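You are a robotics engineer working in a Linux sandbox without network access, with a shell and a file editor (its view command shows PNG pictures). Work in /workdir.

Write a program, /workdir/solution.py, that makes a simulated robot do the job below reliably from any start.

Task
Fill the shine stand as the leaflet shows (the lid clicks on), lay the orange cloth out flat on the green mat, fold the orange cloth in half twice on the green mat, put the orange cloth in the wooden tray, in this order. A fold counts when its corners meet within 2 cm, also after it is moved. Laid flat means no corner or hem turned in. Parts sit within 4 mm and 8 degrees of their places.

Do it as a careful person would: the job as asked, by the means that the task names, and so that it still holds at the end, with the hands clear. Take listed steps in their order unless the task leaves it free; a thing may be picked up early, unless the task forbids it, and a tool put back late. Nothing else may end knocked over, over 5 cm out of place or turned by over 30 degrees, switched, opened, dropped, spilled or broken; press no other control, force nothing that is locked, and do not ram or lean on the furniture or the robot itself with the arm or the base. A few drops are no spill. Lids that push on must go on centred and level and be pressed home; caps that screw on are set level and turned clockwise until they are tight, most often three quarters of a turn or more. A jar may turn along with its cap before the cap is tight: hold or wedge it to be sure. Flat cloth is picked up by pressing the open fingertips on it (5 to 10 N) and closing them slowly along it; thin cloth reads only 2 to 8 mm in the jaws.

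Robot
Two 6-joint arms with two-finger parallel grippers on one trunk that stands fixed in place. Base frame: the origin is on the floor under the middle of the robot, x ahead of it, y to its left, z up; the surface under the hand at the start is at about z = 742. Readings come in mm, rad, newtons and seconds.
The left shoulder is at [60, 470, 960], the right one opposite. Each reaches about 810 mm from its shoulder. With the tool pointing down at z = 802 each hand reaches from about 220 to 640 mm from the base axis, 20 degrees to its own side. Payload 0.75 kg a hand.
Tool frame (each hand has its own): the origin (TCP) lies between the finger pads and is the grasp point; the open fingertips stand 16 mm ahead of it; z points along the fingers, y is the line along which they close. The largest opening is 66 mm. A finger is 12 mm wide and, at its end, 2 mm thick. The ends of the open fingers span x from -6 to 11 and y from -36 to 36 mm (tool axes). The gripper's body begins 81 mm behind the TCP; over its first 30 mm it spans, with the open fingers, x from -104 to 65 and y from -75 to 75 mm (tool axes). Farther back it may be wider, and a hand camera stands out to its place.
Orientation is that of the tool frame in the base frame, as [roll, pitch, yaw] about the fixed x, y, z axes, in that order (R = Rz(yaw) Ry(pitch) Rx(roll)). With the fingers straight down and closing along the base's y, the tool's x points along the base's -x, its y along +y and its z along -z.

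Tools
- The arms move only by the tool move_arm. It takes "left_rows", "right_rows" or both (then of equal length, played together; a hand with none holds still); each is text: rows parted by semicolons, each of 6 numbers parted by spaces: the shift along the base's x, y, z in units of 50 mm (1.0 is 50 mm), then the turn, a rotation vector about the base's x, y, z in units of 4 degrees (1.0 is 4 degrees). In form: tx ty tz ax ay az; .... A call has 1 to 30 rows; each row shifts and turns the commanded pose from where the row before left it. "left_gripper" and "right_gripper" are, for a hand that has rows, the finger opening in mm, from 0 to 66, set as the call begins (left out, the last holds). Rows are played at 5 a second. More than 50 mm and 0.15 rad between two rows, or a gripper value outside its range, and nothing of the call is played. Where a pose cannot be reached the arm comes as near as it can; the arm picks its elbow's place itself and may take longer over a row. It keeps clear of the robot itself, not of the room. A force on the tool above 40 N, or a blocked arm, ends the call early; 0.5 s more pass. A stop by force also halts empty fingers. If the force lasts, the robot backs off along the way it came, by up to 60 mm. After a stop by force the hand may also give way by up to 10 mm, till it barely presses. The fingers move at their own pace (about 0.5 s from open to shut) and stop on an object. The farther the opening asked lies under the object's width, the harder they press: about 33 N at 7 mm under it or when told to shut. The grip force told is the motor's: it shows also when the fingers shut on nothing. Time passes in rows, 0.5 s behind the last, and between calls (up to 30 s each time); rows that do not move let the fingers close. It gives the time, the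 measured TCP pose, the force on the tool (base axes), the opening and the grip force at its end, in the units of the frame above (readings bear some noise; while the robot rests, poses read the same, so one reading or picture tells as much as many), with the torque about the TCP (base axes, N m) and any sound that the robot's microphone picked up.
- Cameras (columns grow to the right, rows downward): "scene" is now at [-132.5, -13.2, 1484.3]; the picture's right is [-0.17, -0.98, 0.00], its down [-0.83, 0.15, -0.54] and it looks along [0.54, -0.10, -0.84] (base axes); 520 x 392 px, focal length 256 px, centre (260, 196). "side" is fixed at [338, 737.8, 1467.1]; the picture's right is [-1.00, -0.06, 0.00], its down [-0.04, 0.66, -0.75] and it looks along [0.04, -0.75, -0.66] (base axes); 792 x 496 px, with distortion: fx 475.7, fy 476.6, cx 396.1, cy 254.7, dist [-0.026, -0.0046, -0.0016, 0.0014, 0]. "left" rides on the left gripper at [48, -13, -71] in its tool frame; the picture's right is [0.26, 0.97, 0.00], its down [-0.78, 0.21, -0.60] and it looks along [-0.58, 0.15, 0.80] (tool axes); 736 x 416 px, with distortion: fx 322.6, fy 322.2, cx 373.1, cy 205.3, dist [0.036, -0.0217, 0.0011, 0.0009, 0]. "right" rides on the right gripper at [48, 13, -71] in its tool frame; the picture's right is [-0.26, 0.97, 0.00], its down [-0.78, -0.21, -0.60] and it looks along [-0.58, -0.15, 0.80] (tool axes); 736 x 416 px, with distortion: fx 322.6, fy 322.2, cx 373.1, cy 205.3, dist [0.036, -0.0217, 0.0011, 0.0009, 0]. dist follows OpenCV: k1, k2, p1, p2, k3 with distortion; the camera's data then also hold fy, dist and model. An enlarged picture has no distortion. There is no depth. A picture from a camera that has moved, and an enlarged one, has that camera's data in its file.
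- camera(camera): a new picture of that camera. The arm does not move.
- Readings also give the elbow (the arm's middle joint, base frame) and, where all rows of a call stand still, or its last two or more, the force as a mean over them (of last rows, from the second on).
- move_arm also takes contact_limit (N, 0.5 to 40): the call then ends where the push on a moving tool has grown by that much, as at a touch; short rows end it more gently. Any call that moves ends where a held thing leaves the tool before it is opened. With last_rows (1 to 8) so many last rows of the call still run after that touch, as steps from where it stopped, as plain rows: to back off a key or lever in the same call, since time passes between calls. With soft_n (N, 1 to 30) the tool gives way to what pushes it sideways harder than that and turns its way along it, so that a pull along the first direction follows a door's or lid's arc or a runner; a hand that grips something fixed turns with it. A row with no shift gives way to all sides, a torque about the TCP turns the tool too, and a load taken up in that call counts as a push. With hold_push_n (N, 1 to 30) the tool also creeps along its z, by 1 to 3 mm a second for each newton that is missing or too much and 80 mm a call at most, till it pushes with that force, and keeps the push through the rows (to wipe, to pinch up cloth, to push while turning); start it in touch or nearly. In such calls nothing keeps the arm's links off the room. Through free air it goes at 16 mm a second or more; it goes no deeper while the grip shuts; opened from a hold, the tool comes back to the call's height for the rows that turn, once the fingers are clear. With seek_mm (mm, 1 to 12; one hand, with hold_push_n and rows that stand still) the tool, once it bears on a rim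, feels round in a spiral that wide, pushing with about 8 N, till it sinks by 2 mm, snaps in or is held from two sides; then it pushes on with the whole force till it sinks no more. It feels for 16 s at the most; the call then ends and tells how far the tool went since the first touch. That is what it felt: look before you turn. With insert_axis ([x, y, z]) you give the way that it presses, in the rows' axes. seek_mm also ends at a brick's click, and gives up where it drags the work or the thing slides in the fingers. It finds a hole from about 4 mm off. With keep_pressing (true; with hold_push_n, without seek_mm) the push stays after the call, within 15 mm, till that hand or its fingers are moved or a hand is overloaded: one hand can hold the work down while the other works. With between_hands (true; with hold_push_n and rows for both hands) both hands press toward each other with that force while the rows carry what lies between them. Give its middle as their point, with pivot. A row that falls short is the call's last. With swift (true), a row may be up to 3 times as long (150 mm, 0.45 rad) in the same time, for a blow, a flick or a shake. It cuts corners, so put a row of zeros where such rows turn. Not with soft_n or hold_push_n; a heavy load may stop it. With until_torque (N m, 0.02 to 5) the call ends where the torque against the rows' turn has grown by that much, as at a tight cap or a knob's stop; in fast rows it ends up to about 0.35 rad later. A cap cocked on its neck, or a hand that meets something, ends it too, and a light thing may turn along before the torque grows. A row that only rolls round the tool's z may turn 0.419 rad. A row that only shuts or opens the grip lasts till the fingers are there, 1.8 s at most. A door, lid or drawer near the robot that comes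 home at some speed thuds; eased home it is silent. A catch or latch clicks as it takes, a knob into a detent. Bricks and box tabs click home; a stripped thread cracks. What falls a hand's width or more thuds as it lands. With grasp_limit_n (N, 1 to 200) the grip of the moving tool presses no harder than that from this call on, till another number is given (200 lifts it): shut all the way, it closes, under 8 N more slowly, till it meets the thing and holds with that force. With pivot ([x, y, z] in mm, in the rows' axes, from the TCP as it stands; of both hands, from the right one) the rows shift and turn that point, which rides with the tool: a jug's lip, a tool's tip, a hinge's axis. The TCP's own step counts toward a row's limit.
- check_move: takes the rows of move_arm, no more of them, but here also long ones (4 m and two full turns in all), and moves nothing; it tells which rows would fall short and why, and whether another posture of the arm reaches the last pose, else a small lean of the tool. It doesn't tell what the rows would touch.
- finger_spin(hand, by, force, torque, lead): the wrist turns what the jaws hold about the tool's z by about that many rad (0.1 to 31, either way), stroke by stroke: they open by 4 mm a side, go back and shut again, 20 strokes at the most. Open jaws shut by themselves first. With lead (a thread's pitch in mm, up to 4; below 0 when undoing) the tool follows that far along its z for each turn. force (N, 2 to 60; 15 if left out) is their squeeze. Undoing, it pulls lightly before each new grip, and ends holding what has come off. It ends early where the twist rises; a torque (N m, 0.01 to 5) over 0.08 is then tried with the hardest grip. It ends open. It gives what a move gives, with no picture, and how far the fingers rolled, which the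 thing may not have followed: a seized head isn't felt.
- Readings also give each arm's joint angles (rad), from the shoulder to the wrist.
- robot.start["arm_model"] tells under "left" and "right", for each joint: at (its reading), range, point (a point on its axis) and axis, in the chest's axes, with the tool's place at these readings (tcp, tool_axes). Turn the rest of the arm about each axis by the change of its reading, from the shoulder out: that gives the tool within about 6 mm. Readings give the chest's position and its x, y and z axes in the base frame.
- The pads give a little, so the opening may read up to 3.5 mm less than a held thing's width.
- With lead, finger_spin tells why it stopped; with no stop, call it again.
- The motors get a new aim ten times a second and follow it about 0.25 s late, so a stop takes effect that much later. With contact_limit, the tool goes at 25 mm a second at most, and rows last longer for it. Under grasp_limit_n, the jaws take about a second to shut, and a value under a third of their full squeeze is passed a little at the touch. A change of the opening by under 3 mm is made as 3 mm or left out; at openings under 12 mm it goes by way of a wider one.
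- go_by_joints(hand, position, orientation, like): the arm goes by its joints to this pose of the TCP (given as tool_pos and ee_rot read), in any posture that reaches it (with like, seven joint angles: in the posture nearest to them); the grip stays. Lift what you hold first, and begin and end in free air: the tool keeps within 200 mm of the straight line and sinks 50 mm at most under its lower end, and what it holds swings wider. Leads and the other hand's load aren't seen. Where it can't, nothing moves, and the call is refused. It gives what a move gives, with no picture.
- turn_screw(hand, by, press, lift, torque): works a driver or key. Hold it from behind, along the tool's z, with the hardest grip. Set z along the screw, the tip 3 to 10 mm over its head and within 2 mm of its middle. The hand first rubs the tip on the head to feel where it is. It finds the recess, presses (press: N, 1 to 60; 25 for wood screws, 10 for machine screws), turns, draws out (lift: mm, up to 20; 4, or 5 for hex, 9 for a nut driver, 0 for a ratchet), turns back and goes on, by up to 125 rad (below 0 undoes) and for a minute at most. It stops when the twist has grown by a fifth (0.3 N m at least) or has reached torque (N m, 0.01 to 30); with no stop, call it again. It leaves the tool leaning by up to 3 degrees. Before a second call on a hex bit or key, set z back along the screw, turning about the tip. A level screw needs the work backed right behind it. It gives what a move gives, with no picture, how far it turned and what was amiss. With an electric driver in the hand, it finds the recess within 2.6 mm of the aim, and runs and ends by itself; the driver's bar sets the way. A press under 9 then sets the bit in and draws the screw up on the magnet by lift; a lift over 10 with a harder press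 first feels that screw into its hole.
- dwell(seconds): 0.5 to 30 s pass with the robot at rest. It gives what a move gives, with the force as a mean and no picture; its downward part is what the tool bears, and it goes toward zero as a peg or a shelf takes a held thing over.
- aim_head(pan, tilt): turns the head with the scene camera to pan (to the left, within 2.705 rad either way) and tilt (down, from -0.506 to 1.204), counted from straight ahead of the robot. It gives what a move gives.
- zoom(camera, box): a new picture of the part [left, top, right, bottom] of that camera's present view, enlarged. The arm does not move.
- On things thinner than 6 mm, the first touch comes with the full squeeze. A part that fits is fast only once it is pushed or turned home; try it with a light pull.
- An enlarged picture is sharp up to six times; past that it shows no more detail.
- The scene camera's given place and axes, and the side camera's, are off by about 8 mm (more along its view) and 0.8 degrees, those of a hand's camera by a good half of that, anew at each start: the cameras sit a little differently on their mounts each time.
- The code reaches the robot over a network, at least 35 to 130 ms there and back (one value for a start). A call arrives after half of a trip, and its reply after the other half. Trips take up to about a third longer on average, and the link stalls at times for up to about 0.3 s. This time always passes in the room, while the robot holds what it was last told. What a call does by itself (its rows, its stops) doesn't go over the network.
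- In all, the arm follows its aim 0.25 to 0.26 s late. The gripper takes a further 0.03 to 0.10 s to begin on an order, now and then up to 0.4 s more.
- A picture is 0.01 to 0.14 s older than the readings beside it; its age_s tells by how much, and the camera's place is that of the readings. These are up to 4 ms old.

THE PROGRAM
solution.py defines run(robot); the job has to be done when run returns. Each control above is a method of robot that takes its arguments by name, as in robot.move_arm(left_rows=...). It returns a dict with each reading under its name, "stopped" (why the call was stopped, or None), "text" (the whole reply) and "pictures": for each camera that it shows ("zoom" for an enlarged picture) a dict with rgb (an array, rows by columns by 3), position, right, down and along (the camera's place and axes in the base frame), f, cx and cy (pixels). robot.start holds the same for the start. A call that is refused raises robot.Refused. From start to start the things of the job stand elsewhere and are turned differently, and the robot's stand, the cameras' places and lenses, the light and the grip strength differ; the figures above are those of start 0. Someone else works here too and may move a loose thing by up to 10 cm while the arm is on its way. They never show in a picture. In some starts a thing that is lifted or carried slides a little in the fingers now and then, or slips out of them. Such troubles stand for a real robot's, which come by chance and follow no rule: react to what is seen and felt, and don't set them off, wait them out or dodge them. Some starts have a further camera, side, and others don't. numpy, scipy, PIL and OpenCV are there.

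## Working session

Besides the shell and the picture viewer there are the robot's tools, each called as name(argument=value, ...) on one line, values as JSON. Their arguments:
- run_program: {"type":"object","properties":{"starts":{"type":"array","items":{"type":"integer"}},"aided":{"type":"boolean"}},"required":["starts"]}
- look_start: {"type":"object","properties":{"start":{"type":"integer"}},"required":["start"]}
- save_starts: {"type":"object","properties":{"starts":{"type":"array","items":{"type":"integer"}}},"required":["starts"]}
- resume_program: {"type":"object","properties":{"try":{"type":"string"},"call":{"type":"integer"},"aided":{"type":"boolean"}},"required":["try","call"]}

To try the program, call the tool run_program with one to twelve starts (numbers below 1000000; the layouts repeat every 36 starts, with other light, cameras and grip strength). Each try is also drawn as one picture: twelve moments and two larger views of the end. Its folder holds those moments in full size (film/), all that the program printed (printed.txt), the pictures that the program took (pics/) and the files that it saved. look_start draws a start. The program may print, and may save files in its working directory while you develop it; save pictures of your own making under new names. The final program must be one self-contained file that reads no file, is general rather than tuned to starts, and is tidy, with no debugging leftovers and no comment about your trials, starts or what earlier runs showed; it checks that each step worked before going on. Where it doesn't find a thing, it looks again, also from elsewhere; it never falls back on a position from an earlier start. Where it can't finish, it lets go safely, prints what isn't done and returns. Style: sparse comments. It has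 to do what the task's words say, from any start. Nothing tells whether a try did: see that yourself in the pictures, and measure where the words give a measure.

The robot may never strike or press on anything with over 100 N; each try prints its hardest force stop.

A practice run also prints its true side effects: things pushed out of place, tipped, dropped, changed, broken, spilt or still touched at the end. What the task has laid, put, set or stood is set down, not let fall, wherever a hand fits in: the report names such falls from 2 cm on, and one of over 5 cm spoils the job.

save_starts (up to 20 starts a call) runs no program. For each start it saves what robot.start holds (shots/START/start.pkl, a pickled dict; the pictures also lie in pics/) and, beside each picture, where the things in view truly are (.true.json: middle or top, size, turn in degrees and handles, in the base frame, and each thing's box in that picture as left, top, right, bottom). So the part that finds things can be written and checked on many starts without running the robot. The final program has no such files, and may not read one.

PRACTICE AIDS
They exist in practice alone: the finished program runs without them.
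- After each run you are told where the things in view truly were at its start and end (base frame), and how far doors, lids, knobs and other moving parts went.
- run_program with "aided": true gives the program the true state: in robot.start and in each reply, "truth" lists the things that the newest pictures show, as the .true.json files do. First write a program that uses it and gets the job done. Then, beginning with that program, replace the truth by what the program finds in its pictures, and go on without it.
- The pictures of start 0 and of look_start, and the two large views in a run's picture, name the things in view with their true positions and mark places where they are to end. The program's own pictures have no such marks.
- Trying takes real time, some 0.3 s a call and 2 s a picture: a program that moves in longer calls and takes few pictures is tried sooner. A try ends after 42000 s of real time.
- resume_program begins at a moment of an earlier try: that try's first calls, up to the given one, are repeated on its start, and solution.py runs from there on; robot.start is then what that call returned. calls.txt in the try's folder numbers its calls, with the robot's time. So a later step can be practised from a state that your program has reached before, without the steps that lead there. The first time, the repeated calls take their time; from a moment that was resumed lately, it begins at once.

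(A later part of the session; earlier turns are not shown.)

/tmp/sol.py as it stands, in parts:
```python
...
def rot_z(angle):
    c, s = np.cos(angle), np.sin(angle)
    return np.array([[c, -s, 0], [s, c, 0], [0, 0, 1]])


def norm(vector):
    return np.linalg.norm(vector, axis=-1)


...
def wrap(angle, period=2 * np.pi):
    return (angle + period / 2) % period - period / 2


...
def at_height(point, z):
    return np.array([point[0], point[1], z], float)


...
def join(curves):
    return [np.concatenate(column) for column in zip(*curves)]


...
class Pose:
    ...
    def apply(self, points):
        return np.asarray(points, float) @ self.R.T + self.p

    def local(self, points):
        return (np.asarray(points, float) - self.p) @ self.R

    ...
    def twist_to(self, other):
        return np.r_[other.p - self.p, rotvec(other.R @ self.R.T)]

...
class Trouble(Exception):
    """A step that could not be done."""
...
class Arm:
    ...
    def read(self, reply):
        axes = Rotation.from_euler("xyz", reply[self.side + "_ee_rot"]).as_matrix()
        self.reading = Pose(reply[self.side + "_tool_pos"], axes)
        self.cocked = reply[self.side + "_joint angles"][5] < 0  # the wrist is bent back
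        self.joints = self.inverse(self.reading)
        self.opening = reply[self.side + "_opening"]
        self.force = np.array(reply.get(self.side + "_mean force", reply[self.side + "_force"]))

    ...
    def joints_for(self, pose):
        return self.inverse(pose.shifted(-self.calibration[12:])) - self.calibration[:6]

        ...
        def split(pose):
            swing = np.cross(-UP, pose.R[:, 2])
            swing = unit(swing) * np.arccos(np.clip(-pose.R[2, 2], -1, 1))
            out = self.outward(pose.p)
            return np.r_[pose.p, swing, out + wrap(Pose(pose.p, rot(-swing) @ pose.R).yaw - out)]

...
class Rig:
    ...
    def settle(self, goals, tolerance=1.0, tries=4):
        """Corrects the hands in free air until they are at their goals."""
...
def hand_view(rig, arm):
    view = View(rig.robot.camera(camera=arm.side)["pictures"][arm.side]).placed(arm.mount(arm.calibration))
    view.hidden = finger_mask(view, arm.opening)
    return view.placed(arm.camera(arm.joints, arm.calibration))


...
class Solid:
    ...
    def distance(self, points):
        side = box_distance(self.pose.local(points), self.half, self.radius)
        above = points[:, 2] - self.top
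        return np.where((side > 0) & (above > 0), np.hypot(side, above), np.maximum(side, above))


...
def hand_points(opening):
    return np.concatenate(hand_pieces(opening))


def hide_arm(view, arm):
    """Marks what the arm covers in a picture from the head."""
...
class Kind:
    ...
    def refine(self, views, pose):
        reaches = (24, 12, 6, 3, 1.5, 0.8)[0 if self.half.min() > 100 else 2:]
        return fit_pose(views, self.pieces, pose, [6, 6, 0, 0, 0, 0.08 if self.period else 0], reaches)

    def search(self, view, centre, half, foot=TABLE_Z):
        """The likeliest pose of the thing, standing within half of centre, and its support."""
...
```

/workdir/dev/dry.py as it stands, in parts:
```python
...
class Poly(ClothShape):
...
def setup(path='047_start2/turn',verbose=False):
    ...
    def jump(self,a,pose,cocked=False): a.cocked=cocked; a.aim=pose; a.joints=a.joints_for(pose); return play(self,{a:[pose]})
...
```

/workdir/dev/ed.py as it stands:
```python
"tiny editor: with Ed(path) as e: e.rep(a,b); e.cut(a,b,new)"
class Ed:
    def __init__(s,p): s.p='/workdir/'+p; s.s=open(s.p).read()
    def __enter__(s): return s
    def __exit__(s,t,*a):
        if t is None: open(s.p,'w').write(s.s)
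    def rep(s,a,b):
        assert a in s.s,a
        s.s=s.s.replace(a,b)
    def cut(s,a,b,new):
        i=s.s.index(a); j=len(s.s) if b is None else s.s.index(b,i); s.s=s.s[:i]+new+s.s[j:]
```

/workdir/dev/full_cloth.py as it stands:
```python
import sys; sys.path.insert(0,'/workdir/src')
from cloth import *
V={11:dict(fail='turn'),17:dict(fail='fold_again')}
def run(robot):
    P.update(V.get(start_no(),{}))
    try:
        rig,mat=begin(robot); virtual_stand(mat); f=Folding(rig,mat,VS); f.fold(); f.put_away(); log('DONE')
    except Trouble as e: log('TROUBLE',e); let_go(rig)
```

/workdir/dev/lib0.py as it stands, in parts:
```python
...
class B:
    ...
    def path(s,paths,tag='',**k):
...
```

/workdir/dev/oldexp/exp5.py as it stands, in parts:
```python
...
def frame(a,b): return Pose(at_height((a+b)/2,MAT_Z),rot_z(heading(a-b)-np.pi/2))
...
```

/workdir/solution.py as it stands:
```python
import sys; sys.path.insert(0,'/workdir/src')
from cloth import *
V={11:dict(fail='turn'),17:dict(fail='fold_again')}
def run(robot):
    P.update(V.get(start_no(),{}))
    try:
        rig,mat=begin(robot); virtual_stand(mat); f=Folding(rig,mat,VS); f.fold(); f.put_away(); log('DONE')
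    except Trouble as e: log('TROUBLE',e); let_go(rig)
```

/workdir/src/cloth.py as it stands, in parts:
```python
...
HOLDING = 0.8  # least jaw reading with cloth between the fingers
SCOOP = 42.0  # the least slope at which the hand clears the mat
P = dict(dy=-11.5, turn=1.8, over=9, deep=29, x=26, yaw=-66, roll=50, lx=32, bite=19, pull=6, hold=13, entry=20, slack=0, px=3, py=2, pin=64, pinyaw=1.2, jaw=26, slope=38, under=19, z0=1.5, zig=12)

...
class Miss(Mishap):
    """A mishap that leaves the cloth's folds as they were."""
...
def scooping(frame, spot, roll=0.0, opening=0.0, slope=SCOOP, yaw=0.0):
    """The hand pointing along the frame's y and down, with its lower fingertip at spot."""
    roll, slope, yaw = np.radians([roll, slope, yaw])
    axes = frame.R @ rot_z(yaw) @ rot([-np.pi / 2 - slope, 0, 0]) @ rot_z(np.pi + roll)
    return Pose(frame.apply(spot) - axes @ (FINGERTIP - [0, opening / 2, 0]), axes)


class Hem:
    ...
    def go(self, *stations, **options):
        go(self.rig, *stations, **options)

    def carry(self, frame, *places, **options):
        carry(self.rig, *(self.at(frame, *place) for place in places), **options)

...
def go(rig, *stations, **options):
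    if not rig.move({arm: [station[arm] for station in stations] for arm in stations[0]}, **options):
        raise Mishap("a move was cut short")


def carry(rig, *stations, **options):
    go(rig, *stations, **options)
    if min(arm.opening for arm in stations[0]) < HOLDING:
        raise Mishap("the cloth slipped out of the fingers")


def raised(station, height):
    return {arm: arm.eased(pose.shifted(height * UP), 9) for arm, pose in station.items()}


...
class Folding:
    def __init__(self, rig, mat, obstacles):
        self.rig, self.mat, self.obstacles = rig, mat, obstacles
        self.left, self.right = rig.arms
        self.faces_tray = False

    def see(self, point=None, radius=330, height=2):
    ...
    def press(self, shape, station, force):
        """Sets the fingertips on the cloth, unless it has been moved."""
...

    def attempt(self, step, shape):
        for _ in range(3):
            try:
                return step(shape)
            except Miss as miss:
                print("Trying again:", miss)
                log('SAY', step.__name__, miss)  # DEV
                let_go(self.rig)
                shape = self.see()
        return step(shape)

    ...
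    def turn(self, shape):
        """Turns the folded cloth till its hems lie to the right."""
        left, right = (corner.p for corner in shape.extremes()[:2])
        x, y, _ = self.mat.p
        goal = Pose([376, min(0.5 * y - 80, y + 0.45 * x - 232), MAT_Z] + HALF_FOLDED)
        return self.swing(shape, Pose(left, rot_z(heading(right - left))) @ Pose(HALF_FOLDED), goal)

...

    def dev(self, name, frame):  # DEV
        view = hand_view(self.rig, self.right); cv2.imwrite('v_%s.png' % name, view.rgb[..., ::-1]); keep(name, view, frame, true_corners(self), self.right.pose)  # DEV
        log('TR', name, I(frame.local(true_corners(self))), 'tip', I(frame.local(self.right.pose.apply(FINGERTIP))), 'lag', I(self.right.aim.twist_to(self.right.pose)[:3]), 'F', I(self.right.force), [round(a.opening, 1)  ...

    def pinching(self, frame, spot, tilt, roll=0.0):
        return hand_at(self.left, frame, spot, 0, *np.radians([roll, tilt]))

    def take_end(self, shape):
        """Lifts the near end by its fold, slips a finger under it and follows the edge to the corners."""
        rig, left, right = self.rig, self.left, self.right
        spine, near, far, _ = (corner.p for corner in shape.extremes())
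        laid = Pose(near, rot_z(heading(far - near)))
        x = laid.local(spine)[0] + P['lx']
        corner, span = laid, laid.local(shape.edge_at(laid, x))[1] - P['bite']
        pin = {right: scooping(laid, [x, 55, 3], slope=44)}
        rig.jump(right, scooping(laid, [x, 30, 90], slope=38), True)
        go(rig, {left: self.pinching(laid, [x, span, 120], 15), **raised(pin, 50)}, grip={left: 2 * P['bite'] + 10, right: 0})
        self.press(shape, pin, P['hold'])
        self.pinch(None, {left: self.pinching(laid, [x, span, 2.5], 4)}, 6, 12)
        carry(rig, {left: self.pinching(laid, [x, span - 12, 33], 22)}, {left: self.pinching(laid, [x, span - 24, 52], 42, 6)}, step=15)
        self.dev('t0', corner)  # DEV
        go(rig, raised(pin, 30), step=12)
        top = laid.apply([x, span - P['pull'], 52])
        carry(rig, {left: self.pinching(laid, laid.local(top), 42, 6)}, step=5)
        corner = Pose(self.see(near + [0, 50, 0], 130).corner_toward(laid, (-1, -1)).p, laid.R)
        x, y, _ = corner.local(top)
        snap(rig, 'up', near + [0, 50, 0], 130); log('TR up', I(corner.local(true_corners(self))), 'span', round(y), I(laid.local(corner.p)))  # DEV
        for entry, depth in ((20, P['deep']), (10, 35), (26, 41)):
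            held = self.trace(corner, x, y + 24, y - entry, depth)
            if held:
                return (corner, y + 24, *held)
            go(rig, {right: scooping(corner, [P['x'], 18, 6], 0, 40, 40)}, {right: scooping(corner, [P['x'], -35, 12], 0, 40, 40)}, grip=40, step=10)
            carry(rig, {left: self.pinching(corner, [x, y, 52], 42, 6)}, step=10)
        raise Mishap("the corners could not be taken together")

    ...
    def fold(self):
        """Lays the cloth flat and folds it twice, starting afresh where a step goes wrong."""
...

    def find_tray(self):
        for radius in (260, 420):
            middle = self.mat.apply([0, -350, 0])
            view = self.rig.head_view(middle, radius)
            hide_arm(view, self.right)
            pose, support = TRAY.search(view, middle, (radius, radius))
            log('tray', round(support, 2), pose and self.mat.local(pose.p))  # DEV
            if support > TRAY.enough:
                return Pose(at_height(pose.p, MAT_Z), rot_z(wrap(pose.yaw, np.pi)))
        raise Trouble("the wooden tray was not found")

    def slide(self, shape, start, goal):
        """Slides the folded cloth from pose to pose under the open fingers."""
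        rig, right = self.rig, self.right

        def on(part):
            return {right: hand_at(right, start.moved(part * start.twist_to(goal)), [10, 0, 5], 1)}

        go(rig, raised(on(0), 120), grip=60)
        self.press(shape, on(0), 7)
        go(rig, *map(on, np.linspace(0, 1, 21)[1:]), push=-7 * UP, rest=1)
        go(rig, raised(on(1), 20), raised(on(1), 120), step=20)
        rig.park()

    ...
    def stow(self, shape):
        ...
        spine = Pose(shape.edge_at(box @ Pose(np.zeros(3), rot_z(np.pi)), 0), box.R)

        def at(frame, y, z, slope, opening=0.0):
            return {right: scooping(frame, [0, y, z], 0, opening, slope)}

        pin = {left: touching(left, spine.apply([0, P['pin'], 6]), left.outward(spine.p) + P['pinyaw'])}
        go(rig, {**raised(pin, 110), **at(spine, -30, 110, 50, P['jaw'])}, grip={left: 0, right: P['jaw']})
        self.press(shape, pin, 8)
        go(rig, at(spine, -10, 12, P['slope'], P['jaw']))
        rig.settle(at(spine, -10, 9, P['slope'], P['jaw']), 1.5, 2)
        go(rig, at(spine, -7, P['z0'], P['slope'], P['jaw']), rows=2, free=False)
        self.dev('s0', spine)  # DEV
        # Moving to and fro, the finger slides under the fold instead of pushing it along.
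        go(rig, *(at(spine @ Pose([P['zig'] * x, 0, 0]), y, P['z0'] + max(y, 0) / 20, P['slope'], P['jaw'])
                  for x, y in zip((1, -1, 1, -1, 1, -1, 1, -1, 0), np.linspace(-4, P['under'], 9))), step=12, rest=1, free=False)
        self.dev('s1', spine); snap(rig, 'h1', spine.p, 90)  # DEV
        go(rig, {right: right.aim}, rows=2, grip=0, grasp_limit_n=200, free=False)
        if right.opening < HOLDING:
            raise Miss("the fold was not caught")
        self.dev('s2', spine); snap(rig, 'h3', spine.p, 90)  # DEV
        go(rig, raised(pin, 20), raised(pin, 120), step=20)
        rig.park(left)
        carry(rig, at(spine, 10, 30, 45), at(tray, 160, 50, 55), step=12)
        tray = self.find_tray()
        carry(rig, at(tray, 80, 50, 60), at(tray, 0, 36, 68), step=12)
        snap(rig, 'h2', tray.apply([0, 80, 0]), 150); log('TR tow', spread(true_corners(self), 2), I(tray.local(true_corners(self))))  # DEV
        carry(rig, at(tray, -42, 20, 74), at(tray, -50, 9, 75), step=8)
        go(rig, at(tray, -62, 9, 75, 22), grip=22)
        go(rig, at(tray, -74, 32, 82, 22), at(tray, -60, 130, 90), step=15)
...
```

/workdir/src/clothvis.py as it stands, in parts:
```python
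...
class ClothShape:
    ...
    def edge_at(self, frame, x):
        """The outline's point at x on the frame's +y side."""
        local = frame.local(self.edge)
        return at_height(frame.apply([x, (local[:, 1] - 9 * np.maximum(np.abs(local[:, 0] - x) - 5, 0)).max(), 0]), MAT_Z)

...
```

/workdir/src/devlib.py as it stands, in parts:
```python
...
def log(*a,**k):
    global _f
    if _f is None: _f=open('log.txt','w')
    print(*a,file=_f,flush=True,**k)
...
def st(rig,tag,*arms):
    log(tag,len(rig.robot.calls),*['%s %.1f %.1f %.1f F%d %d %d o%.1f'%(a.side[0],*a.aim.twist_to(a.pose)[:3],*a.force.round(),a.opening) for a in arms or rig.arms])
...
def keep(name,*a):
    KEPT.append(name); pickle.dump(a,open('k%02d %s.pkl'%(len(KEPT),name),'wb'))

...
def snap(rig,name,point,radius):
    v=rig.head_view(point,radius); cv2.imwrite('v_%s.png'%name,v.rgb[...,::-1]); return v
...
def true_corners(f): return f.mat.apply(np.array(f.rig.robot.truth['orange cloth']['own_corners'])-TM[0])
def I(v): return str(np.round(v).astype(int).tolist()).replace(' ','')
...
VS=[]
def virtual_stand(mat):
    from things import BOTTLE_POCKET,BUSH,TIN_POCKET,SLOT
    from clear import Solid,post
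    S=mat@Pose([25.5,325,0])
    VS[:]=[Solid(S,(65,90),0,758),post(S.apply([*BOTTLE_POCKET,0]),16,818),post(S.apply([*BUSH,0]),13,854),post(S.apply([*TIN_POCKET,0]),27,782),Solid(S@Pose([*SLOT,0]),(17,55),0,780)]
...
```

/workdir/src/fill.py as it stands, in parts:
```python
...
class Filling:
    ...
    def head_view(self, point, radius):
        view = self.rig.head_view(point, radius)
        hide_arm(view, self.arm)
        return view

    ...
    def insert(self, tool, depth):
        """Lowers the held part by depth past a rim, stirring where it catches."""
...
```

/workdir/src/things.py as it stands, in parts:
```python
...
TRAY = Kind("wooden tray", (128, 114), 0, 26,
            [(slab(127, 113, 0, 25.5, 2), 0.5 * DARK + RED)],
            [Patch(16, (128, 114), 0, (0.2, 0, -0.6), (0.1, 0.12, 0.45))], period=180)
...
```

View /workdir/tmp/v.png

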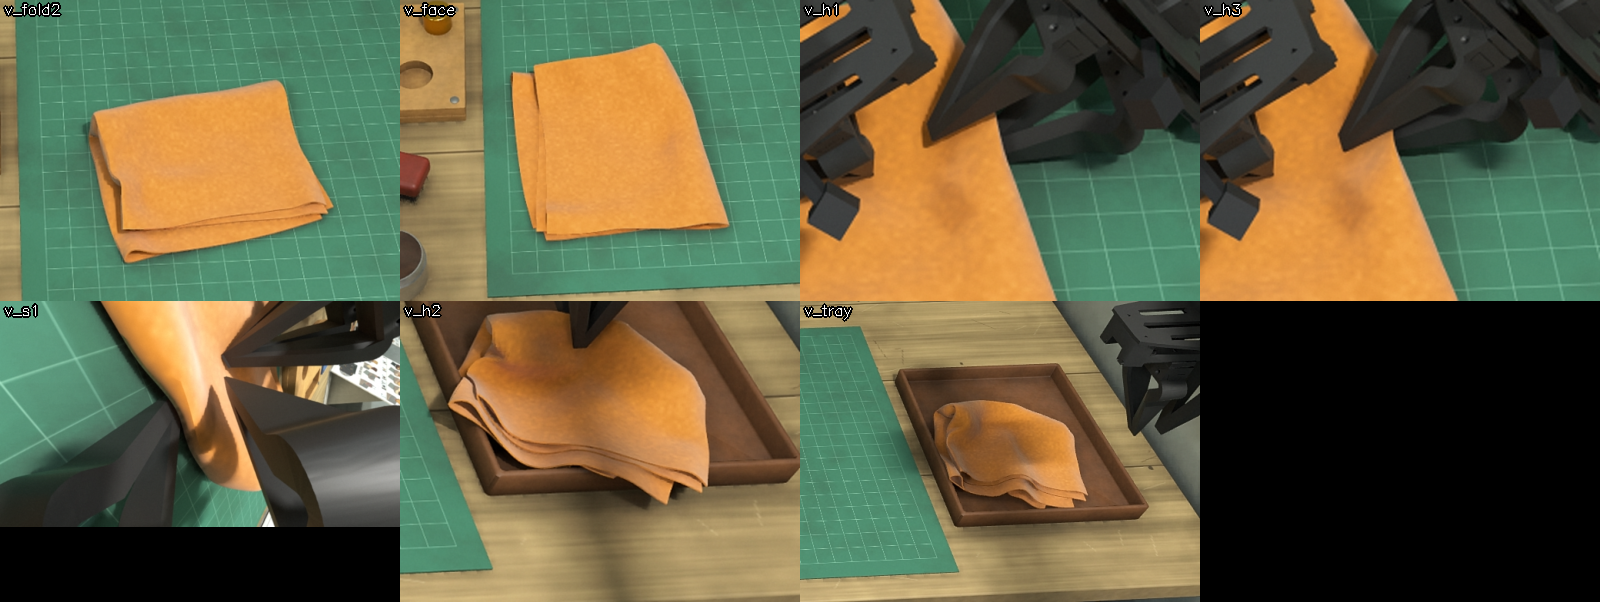

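```bash
cd /workdir && PYTHONPATH=dev python3 - <<'EOF'
from ed import Ed
with Ed('src/cloth.py') as e:
    e.cut("    def find_tray(self","    def slide(self",'''    def find_tray(self):
        """Where the tray stands now; its frame is turned least from the base's axes."""
        middle = self.mat.apply([0, -350, 0])
        for radius in (260, 420):
            view = self.rig.head_view(middle, radius)
            hide_arm(view, self.right)
            fits = [TRAY.refine([view], self.tray)] if self.tray else []
            pose, support = max(fits + [TRAY.search(view, middle, (radius, radius))], key=lambda fit: fit[1])
            log('tray', round(support, 2), pose and self.mat.local(pose.p))  # DEV
            if support > TRAY.enough:
                self.tray = pose
                return Pose(at_height(pose.p, MAT_Z), rot_z(wrap(pose.yaw, np.pi / 2)))
        raise Trouble("the wooden tray was not found")

''')
    e.rep("        self.faces_tray = False\n","        self.tray, self.faces_tray = None, False\n")
EOF
cat > dev/rake.py <<'EOF'
import glob,re,sys,numpy as np
J=lambda v:','.join(map(str,v))
for d in sorted(glob.glob('/workdir/runs/%s_*'%sys.argv[1])):
    out=[]; L=open(d+'/log.txt').read().split('\n'); on=False
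    for l in L:
        w=l.split(); m=re.search(r'\[\[.*?\]\]',l); c=m and np.array(eval(m.group(0)))
        if l.startswith('NOTE turn '): on=True; out.append('turn %s'%J((c[3]-c[0])[:2]))
        elif on and l.startswith(('shut','lift')): out.append(' '.join(w[3:]) if w[0]=='shut' else w[-1])
        elif l.startswith(('TR t0','TR up','TR t1','TR t2','TR t3')): out.append('%s %d(F%d)'%(w[1],(c[3]-c[0])[1],c[0,1]) if w[1] in('t0',) else '%s %d'%(w[1],np.sign((c[3]-c[0])[1])*np.hypot(*(c[3]-c[0])[1:])))
        elif l.startswith('TR held'): out.append('held %d'%(c[0,2]-c[1,2]))
        elif l.startswith('TR hang'): break
    print(d.split('/')[-1].replace('_start',' s')+':',*out,sep=' | ')
EOF
python3 dev/rake.py '07[0123]'
```

```text
070 s12: | turn 12,-1 | 0.7 -0.1 2.9 F2 -3 10 o4.2 | o2.1 | t0 0(F-1) | t1 0 | t2 9 | t3 10 | held 6
070 s15: | turn 6,-2 | -1.1 3.0 -1.1 F-1 2 8 o2.1 | o2.1 | t0 2(F1) | t1 3 | t2 17 | t3 16 | held 9
070 s16: | turn 11,15 | -7.7 -5.7 -0.7 F-4 3 7 o2.3 | o2.3 | t0 23(F4) | t1 19 | t2 24 | t3 20 | held 10
070 s2: | turn 11,-2 | -1.9 -0.8 -0.2 F1 0 12 o7.0 | o2.2 | t0 7(F0) | t1 6 | t2 15 | t3 13 | held 9
070 s3: | turn 10,3 | -4.0 -1.7 -1.3 F1 -1 10 o9.9 | o3.0 | t0 5(F1) | t1 4 | t2 24 | t3 22 | held 13
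070 s4: | turn 11,2 | -3.8 -1.4 -1.1 F-1 0 9 o8.7 | o3.2 | t0 3(F1) | t1 2 | t2 24 | t3 21 | held 16
070 s5: | turn 8,2 | -1.2 2.3 -1.5 F-3 3 10 o2.0 | o2.0 | t0 3(F1) | t1 3 | t2 10 | t3 10 | held 6
070 s6: | turn 9,-1 | -4.2 -3.9 -0.9 F2 -3 10 o8.4 | o8.1 | t0 2(F2) | t1 2 | t2 32 | t3 18 | held -1
070 s8: | turn 2,8 | -1.5 -0.6 0.1 F1 0 11 o6.0 | o2.2 | t0 9(F0) | t1 8 | t2 17 | t3 16 | held 10
070 s9: | turn 7,-1 | -1.4 0.5 -0.5 F1 0 12 o5.8 | o2.2 | t0 4(F0) | t1 4 | t2 10 | t3 16 | held 12
071 s1: | turn 8,2 | -1.4 -0.6 -0.5 F0 1 10 o8.6 | o2.2 | t0 2(F1) | t1 2 | t2 14 | t3 13 | held 7
071 s12: | turn 6,5 | -4.8 -4.3 0.0 F-2 2 8 o2.1 | o1.9 | t0 8(F0) | t1 6 | t2 12 | t3 14 | held 11 | t1 11 | t2 9 | t3 12 | held 7 | t1 11 | t2 13 | t3 14 | held 11
071 s15: | turn 9,-2 | -1.5 -0.2 -1.2 F0 0 12 o6.1 | o2.1 | t0 0(F-1) | t1 0 | t2 16 | t3 15 | held 10
071 s16: | turn 7,-1 | -0.0 -2.3 1.7 F-2 3 11 o5.2 | o2.1 | t0 2(F-1) | t1 2 | t2 18 | t3 18 | held 15
071 s3: | turn 10,-3 | -2.2 0.4 -1.4 F1 -1 10 o2.4 | o2.1 | t0 -2(F0) | t1 -1 | t2 12 | t3 13 | held 9
071 s4: | turn 11,-3 | -2.6 -0.2 0.0 F0 0 11 o5.8 | o2.7 | t0 -2(F-1) | t1 -2 | t2 17 | t3 16 | held 12
071 s5: | turn 7,3 | -1.2 1.3 -1.9 F-2 2 11 o2.2 | o2.0 | t0 -1(F-1) | t1 -2 | t2 0 | t3 -5 | held -7
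071 s6: | turn 8,-2 | -5.4 -5.1 -0.1 F1 -2 11 o2.4 | o2.2 | t0 5(F0) | t1 7 | t2 32 | t3 34 | held 12 | t1 4 | t2 27 | t3 10 | held 16 | t1 2 | t2 2 | t3 2 | held 1
071 s8: | turn 8,-2 | -2.5 -1.2 0.6 F-5 6 10 o5.1 | o2.1 | t0 0(F-1) | t1 0 | t2 15 | t3 19 | held 11
071 s9: | turn 9,4 | -0.8 1.3 -0.8 F-2 2 8 o2.2 | o2.0 | t0 3(F0) | t1 4 | t2 13 | t3 11 | held 6
072 s0: | turn 10,-3 | 1.3 3.7 -1.0 F0 -1 13 o2.3 | o2.0 | t0 -2(F1) | up -3 | t1 -2 | t2 9 | t3 8 | held 7
072 s12:
072 s13: | turn 12,1 | -2.7 -3.0 -1.0 F-1 1 12 o8.0 | o2.3 | t0 2(F0) | up 13 | t1 13 | t2 22 | t3 18 | held 15 | t1 20 | t2 22 | t3 19 | held 12
072 s16: | turn 10,-2 | -1.5 -1.7 0.9 F0 1 10 o5.7 | o2.1 | t0 2(F-2) | up 8 | t1 7 | t2 21 | t3 19 | held 17 | t1 19 | t2 26 | t3 23 | held 21 | 1.0 0.7 -1.0 F-2 4 10 o2.3 r -0.2 1.4 -0.4 F-2 -2 12 o4.4 | o3.9 | 0.6 0.9 0.3 F-3 6 10 o2.3 r 2.4 0.2 0.5 F2 1 10 o9.1 | o8.6 | 3.1 1.8 0.0 F-3 5 10 o2.3 r 0.2 -0.1 -0.1 F2 1 9 o2.3 | o2.3 | 2.7 -0.1 0.2 F-3 6 11 o2.3 r 0.3 1.1 -0.1 F0 0 12 o2.3 | o2.3 | turn 11,-2 | -1.8 -6.4 2.4 F0 -1 10 o2.3 | o2.1 | t0 0(F0) | up 6 | t1 5 | t2 20 | t3 19 | held 18
072 s3: | turn 12,-3 | -2.5 -0.2 -0.5 F1 0 10 o6.6 | o2.4 | t0 -2(F-1) | up 3 | t1 4 | t2 17 | t3 19 | held 16
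072 s5: | turn 10,-1 | -1.8 1.6 -2.0 F1 -1 11 o2.4 | o2.0 | t0 0(F-1) | up 2 | t1 2 | t2 10 | t3 9 | held 5
072 s6: | turn 10,-3 | 0.2 0.7 -0.9 F0 1 9 o2.2 | o2.2 | t0 -2(F-2) | up 0 | t1 2 | t2 8 | t3 9 | held 7
072 s7:
072 s9: | turn 10,1 | -2.7 1.6 -1.1 F-1 1 15 o5.0 | o2.0 | t0 2(F2) | up 3 | t1 2 | t2 11 | t3 10 | held 6
073 s0: | turn 9,-6 | -1.8 2.2 -1.0 F-1 2 12 o2.0 | o2.0 | t0 -6(F-3) | up -2 | t1 0 | t2 11 | t3 11 | held 5
073 s1: | turn 10,-2 | -1.6 -0.8 0.4 F0 0 10 o6.1 | o2.5 | t0 1(F-1) | up 10 | t1 9 | t2 20 | t3 21 | held 18
073 s11: | turn -15,7 | -0.4 0.7 -1.0 F-3 4 8 o3.1 | o2.4 | t0 7(F-11) | up 8 | t1 9 | t2 12 | t3 14 | held 11
073 s12: | turn 10,-7 | -4.8 -5.2 1.4 F1 -2 7 o2.2 | o2.2 | t0 -2(F0) | up -11 | t1 -11 | t2 -8 | t3 -9 | held -9 | t1 -7 | t2 -3 | t3 -6 | held -7
073 s13: | turn 8,-3 | -2.5 -3.7 1.5 F-1 1 11 o3.8 | o2.3 | t0 -2(F0) | up 0 | t1 -2 | t2 10 | t3 11 | held 8
073 s16: | turn 7,-3 | -1.1 -0.3 0.7 F-1 1 12 o6.2 | o2.1 | t0 3(F2) | up 9 | t1 9 | t2 20 | t3 22 | held 23 | t1 24 | t2 29 | t3 27 | held 30
073 s17: | turn 7,-3 | -0.6 2.1 -0.8 F-1 0 9 o2.3 r -0.8 2.6 -0.6 F2 1 12 o2.3 | o2.3 | 1.8 1.0 -0.4 F1 0 10 o2.3 r 1.0 -2.0 0.1 F1 0 12 o2.3 | o2.3 | 0.7 0.3 -0.3 F0 0 9 o2.3 r -0.4 0.3 0.1 F0 -1 12 o2.3 | o2.3 | turn -12,15 | 0.4 1.2 -1.5 F0 1 10 o2.0 | o2.0 | t0 15(F-16) | up 12 | t1 14 | t2 6 | t3 10 | held 10
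073 s3: | turn 10,-2 | -1.4 -1.0 -0.8 F0 0 10 o6.3 | o2.4 | t0 -1(F0) | up 8 | t1 9 | t2 18 | t3 19 | held 14
073 s7: | turn 11,-1 | -3.5 -7.0 0.5 F1 -3 8 o2.1 | o2.1 | t0 1(F0) | up 13 | t1 12 | t2 21 | t3 23 | held 20
073 s8: | turn 6,-3 | -2.8 -5.5 1.4 F1 -4 9 o2.4 | o2.2 | t0 -1(F0) | up -1 | t1 -2 | t2 12 | t3 11 | held 5
```

```bash
cd /workdir && cp src/cloth.py dev/cloth_073.py && cd tmp && cat > t.py <<'EOF'
import sys; sys.argv=sys.argv[:1]; sys.path.insert(0,'/workdir/dev')
from dry import *
f=setup(); a=f.left; print(a.limits.T,HAND,UPPER_ARM,FOREARM)
for mx,my in ((445,-100),(445,-200),(495,-100),(495,-200),(545,-200)):
  virtual_stand(Pose([mx,my,MAT_Z])); y0=min(.5*my-80,my+.45*mx-232)
  for yaw,sh in ((0,0),(0,-50),(15,-20),(25,0)):
    out=[]
    for x,y,z,slope,op in ((408,y0+185+sh,1.5,38,26),(408,y0+122+sh,52,45,0),(285,my-25+125,320,20,0),(445,my-25+105,25,42,0)):
        p=scooping(Pose([x,y,MAT_Z+z],rot_z(np.pi)),np.zeros(3),0,op,slope,yaw); a.cocked=False; q=a.joints_for(p); b=p.apply(hand_points(op))
        out.append('%s s%d d%.0f'%(q[3:],norm(p.p-p.R[:,2]*HAND-a.shoulder),min(S.distance(b).min() for S in VS)))
    print(mx,my,yaw,sh,*out,sep=' | ')
EOF
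python3 t.py
```

```text
[[-3.05 -1.82  0.03 -3.05 -1.83 -3.05]
 [ 3.05  1.22  3.11  3.05  2.2   3.05]] 200.0 305.85 300.0
445 | -100 | 0 | 0 | [1.65 0.7  2.34] s434 d-6 | [1.21 0.61 2.92] s475 d33 | [1.58 0.66 2.85] s389 d243 | [1.26 0.66 2.86] s506 d23
445 | -100 | 0 | -50 | [1.61 0.65 2.48] s465 d8 | [ 1.08  0.6  -3.15] s511 d81 | [1.58 0.66 2.85] s389 d243 | [1.26 0.66 2.86] s506 d23
445 | -100 | 15 | -20 | [2.11 0.51 2.17] s419 d-1 | [ 1.3   0.35 -3.2 ] s467 d64 | [1.85 0.3  2.74] s367 d259 | [1.52 0.4  2.81] s480 d32
445 | -100 | 25 | 0 | [2.51 0.48 1.91] s394 d7 | [1.58 0.19 2.95] s443 d58 | [3.1 0.1 1.6] s363 d271 | [1.81 0.24 2.69] s469 d34
445 | -200 | 0 | 0 | [1.51 0.6  2.67] s500 d-6 | [ 0.91  0.64 -2.91] s549 d33 | [1.47 0.53 3.05] s463 d243 | [ 0.95  0.7  -2.94] s576 d23
445 | -200 | 0 | -50 | [1.35 0.57 2.92] s536 d8 | [ 0.72  0.74 -2.64] s588 d81 | [1.47 0.53 3.05] s463 d243 | [ 0.95  0.7  -2.94] s576 d23
445 | -200 | 15 | -20 | [1.85 0.34 2.58] s492 d-1 | [ 0.68  0.42 -2.46] s546 d64 | [1.57 0.17 3.08] s447 d259 | [ 0.91  0.41 -2.73] s555 d32
445 | -200 | 25 | 0 | [2.46 0.26 2.1 ] s468 d7 | [ 0.44  0.26 -2.1 ] s524 d58 | [-1.49  0.11 -0.06] s446 d271 | [ 0.65  0.25 -2.33] s547 d34
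495 | -100 | 0 | 0 | [1.65 0.71 2.33] s433 d18 | [1.22 0.61 2.91] s474 d57 | [1.58 0.66 2.85] s389 d271 | [1.26 0.66 2.86] s506 d35
495 | -100 | 0 | -50 | [1.61 0.65 2.48] s464 d20 | [ 1.08  0.6  -3.16] s509 d88 | [1.58 0.66 2.85] s389 d271 | [1.26 0.66 2.86] s506 d35
495 | -100 | 15 | -20 | [2.11 0.51 2.17] s418 d26 | [1.31 0.35 3.07] s465 d81 | [1.85 0.3  2.74] s367 d290 | [1.52 0.4  2.81] s480 d36
495 | -100 | 25 | 0 | [2.51 0.48 1.91] s392 d26 | [1.59 0.19 2.93] s441 d87 | [3.1 0.1 1.6] s363 d305 | [1.81 0.24 2.69] s469 d51
495 | -200 | 0 | 0 | [1.56 0.62 2.58] s484 d13 | [ 0.99  0.62 -3.02] s531 d49 | [1.47 0.53 3.05] s463 d271 | [ 0.95  0.7  -2.94] s576 d35
495 | -200 | 0 | -50 | [1.43 0.58 2.8 ] s519 d18 | [ 0.81  0.68 -2.76] s570 d74 | [1.47 0.53 3.05] s463 d271 | [ 0.95  0.7  -2.94] s576 d35
495 | -200 | 15 | -20 | [1.95 0.38 2.44] s475 d17 | [ 0.81  0.38 -2.62] s528 d73 | [1.57 0.17 3.08] s447 d290 | [ 0.91  0.41 -2.73] s555 d36
495 | -200 | 25 | 0 | [2.5  0.31 2.03] s451 d26 | [ 0.62  0.21 -2.31] s505 d76 | [-1.49  0.11 -0.06] s446 d305 | [ 0.65  0.25 -2.33] s547 d51
545 | -200 | 0 | 0 | [1.6  0.64 2.5 ] s469 d40 | [ 1.06  0.61 -3.13] s514 d80 | [1.47 0.53 3.05] s463 d304 | [ 0.95  0.7  -2.94] s576 d47
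545 | -200 | 0 | -50 | [1.5  0.6  2.69] s503 d45 | [ 0.89  0.64 -2.88] s553 d89 | [1.47 0.53 3.05] s463 d304 | [ 0.95  0.7  -2.94] s576 d47
545 | -200 | 15 | -20 | [2.02 0.42 2.34] s458 d58 | [ 0.96  0.35 -2.79] s509 d94 | [1.57 0.17 3.08] s447 d326 | [ 0.91  0.41 -2.73] s555 d72
545 | -200 | 25 | 0 | [2.52 0.36 1.98] s433 d72 | [ 0.88  0.19 -2.58] s486 d98 | [-1.49  0.11 -0.06] s446 d338 | [ 0.65  0.25 -2.33] s547 d80
```

```bash
cd /workdir && PYTHONPATH=dev python3 - <<'EOF'
from ed import Ed
with Ed('src/cloth.py') as e:
    e.rep("dy=-11.5, turn=1.8, over=9,","dy=-11.5, turn=1.3, over=11, ls=52, lunder=19,")
    e.rep("pull=6, hold=13,","pull=10, hold=8,")
    e.rep("axes @ (FINGERTIP - [0, opening / 2, 0]), axes)","axes @ (FINGERTIP - [0, np.sign(axes[2, 1]) * opening / 2, 0]), axes)")
    e.rep('''    def attempt(self, step, shape):''','''    def scoop(self, arm, fold, slope, depth):
        """Slips a finger under the pinned cloth's fold and grips its faces; the fold's y points into the cloth."""
        rig = self.rig

        def at(x, y, z):
            return {arm: scooping(fold, [x, y, z], 180 * (arm is self.left), 26, slope)}

        go(rig, at(0, -10, 12), grip=26)
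        rig.settle(at(0, -10, 9), 1.5, 2)
        go(rig, at(0, -7, 1.5), rows=2, free=False)
        self.dev(arm.side[0] + '0', fold, arm)  # DEV
        # Moving to and fro, the finger slides under the fold instead of pushing it along.
        strokes = zip((12, -12) * 4 + (0,), np.linspace(-4, depth, 9))
        go(rig, *(at(x, y, 1.5 + max(y, 0) / 20) for x, y in strokes), step=12, rest=1, free=False)
        self.dev(arm.side[0] + '1', fold, arm); snap(rig, 'h' + arm.side[0], fold.p, 90)  # DEV
        go(rig, {arm: arm.aim}, rows=2, grip=0, grasp_limit_n=200, free=False)
        self.dev(arm.side[0] + '2', fold, arm); snap(rig, 'g' + arm.side[0], fold.p, 90); st(rig, 'shut', arm)  # DEV
        if arm.opening < HOLDING:
            raise Miss("the fold was not caught")

    def attempt(self, step, shape):''')
    e.cut("        corner, span = laid, laid.local(","        self.dev('t0', corner)",'''        fold = Pose(shape.edge_at(laid, x), laid.R @ rot_z(np.pi))
        corner, span = laid, laid.local(fold.p)[1] - P['lunder']
        pin = {right: scooping(laid, [x, span - 40, 3], slope=44)}
        rig.jump(right, scooping(laid, [x, 60, 90], slope=38), True)
        go(rig, {left: self.pinching(laid, [x, span, 120], 25), **raised(pin, 50)}, grip={left: 26, right: 0})
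        self.press(shape, pin, P['hold'])
        self.scoop(left, fold, P['ls'], P['lunder'])
        carry(rig, {left: self.pinching(laid, [x, span - 16, 24], 40)}, step=15)
''')
    e.rep('''        go(rig, raised(pin, 30), step=12)
        top =''','''        go(rig, raised(pin, 15), {right: scooping(laid, [x, 55, 33], slope=44)}, step=12)
        top =''')
    e.cut("        go(rig, at(spine, -10, 12, P['slope']","        go(rig, raised(pin, 20), raised(pin, 120)","        self.scoop(right, spine, P['slope'], P['under'])\n")
    e.cut("    def dev(self, name, frame)","    def pinching(",'''    def dev(self, name, frame, arm=None):  # DEV
        arm = arm or self.right; view = hand_view(self.rig, arm); cv2.imwrite('v_%s.png' % name, view.rgb[..., ::-1]); keep(name, view, frame, true_corners(self), arm.pose)  # DEV
        log('TR', name, I(frame.local(true_corners(self))), 'tip', I(frame.local(arm.pose.apply(FINGERTIP))), 'lag', I(arm.aim.twist_to(arm.pose)[:3]), 'F', I(arm.force), [round(a.opening, 1) for a in self.rig.arms])  # DEV

''')
    e.rep("min(0.5 * y - 80, y + 0.45 * x - 232)","y + np.interp(x, [445, 495, 545], [-65, -35, 0])")
with Ed('dev/dry.py') as e: e.rep("min(.5*my-80,my+.45*mx-232)","my+np.interp(mx,[445,495,545],[-65,-35,0])")
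EOF
sed -i "s/'TR s2'/'TR r2'/" dev/rep.py; grep -n "s2" dev/rep.py | head -3
cd tmp; python3 ../dev/dry.py "mx=[445,495,545],my=[-100,-150,-200]" | cut -c1-100; grep -n "def scoop\|def swing\|def take_end\|def trace\|def fold_again\|def stow" ../src/cloth.py
```

```text
15:        elif l.startswith('TR r2'): s2=c; out.append('jaw %s'%w[-1][:-1])
16:        elif l.startswith('RESULT stow'): out.append('END %s dy %s'%(w[5],J(((c-c[0])-(s2-s2[0]))[1:,1])))
MAT 445 -100
line  133  stand 16  solid 1 at [449,148,816] tool [-38,76,-112] tip [408,10,762]
line  135  stand 17  solid 1 at [449,145,806] tool [-38,76,-112] tip [408,7,752]
line  471  gap 8
MAT 445 -150
line  133  stand 16  solid 1 at [449,98,816] tool [-38,76,-112] tip [408,-40,762]
line  135  stand 17  solid 1 at [449,95,806] tool [-38,76,-112] tip [408,-43,752]
line  471  gap 8
MAT 445 -200
line  133  stand 16  solid 1 at [449,48,816] tool [-38,76,-112] tip [408,-90,762]
line  135  stand 17  solid 1 at [449,45,806] tool [-38,76,-112] tip [408,-93,752]
MAT 495 -100
line  139  stand 15  solid 0 at [449,129,780] tool [-38,76,-78] tip [408,11,752]
MAT 495 -150
line  139  stand 15  solid 0 at [449,79,780] tool [-38,76,-78] tip [408,-39,752]
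MAT 495 -200
line  139  stand 15  solid 0 at [449,29,780] tool [-38,76,-78] tip [408,-89,752]
MAT 545 -100
line  135  stand 18  solid 1 at [521,158,824] tool [-110,24,-94] tip [408,72,752]
line  139  stand 15  solid 1 at [521,141,835] tool [-110,24,-107] tip [408,46,752]
line  345  right singular 0.24
MAT 545 -150
line  135  stand 18  solid 1 at [521,108,824] tool [-110,24,-94] tip [408,22,752]
line  139  stand 15  solid 1 at [521,91,835] tool [-110,24,-107] tip [408,-4,752]
MAT 545 -200
line  135  stand 18  solid 1 at [521,58,824] tool [-110,24,-94] tip [408,-28,752]
line  139  stand 15  solid 1 at [521,41,835] tool [-110,24,-107] tip [408,-54,752]
34:def scooping(frame, spot, roll=0.0, opening=0.0, slope=SCOOP, yaw=0.0):
126:    def scoop(self, arm, fold, slope, depth):
261:    def swing(self, shape, start, goal):
301:    def take_end(self, shape):
330:    def trace(self, corner, lx, span, y, depth):
358:    def fold_again(self, shape):
458:    def stow(self, shape):
```

```bash
cd /workdir && sed -i "s/^V=.*/V={3:dict(ls=45),16:dict(ls=45),12:dict(ls=45),2:dict(ls=60),5:dict(ls=60)}/" dev/full_cloth.py && cp dev/full_cloth.py solution.py
```

```text
(no output)
```

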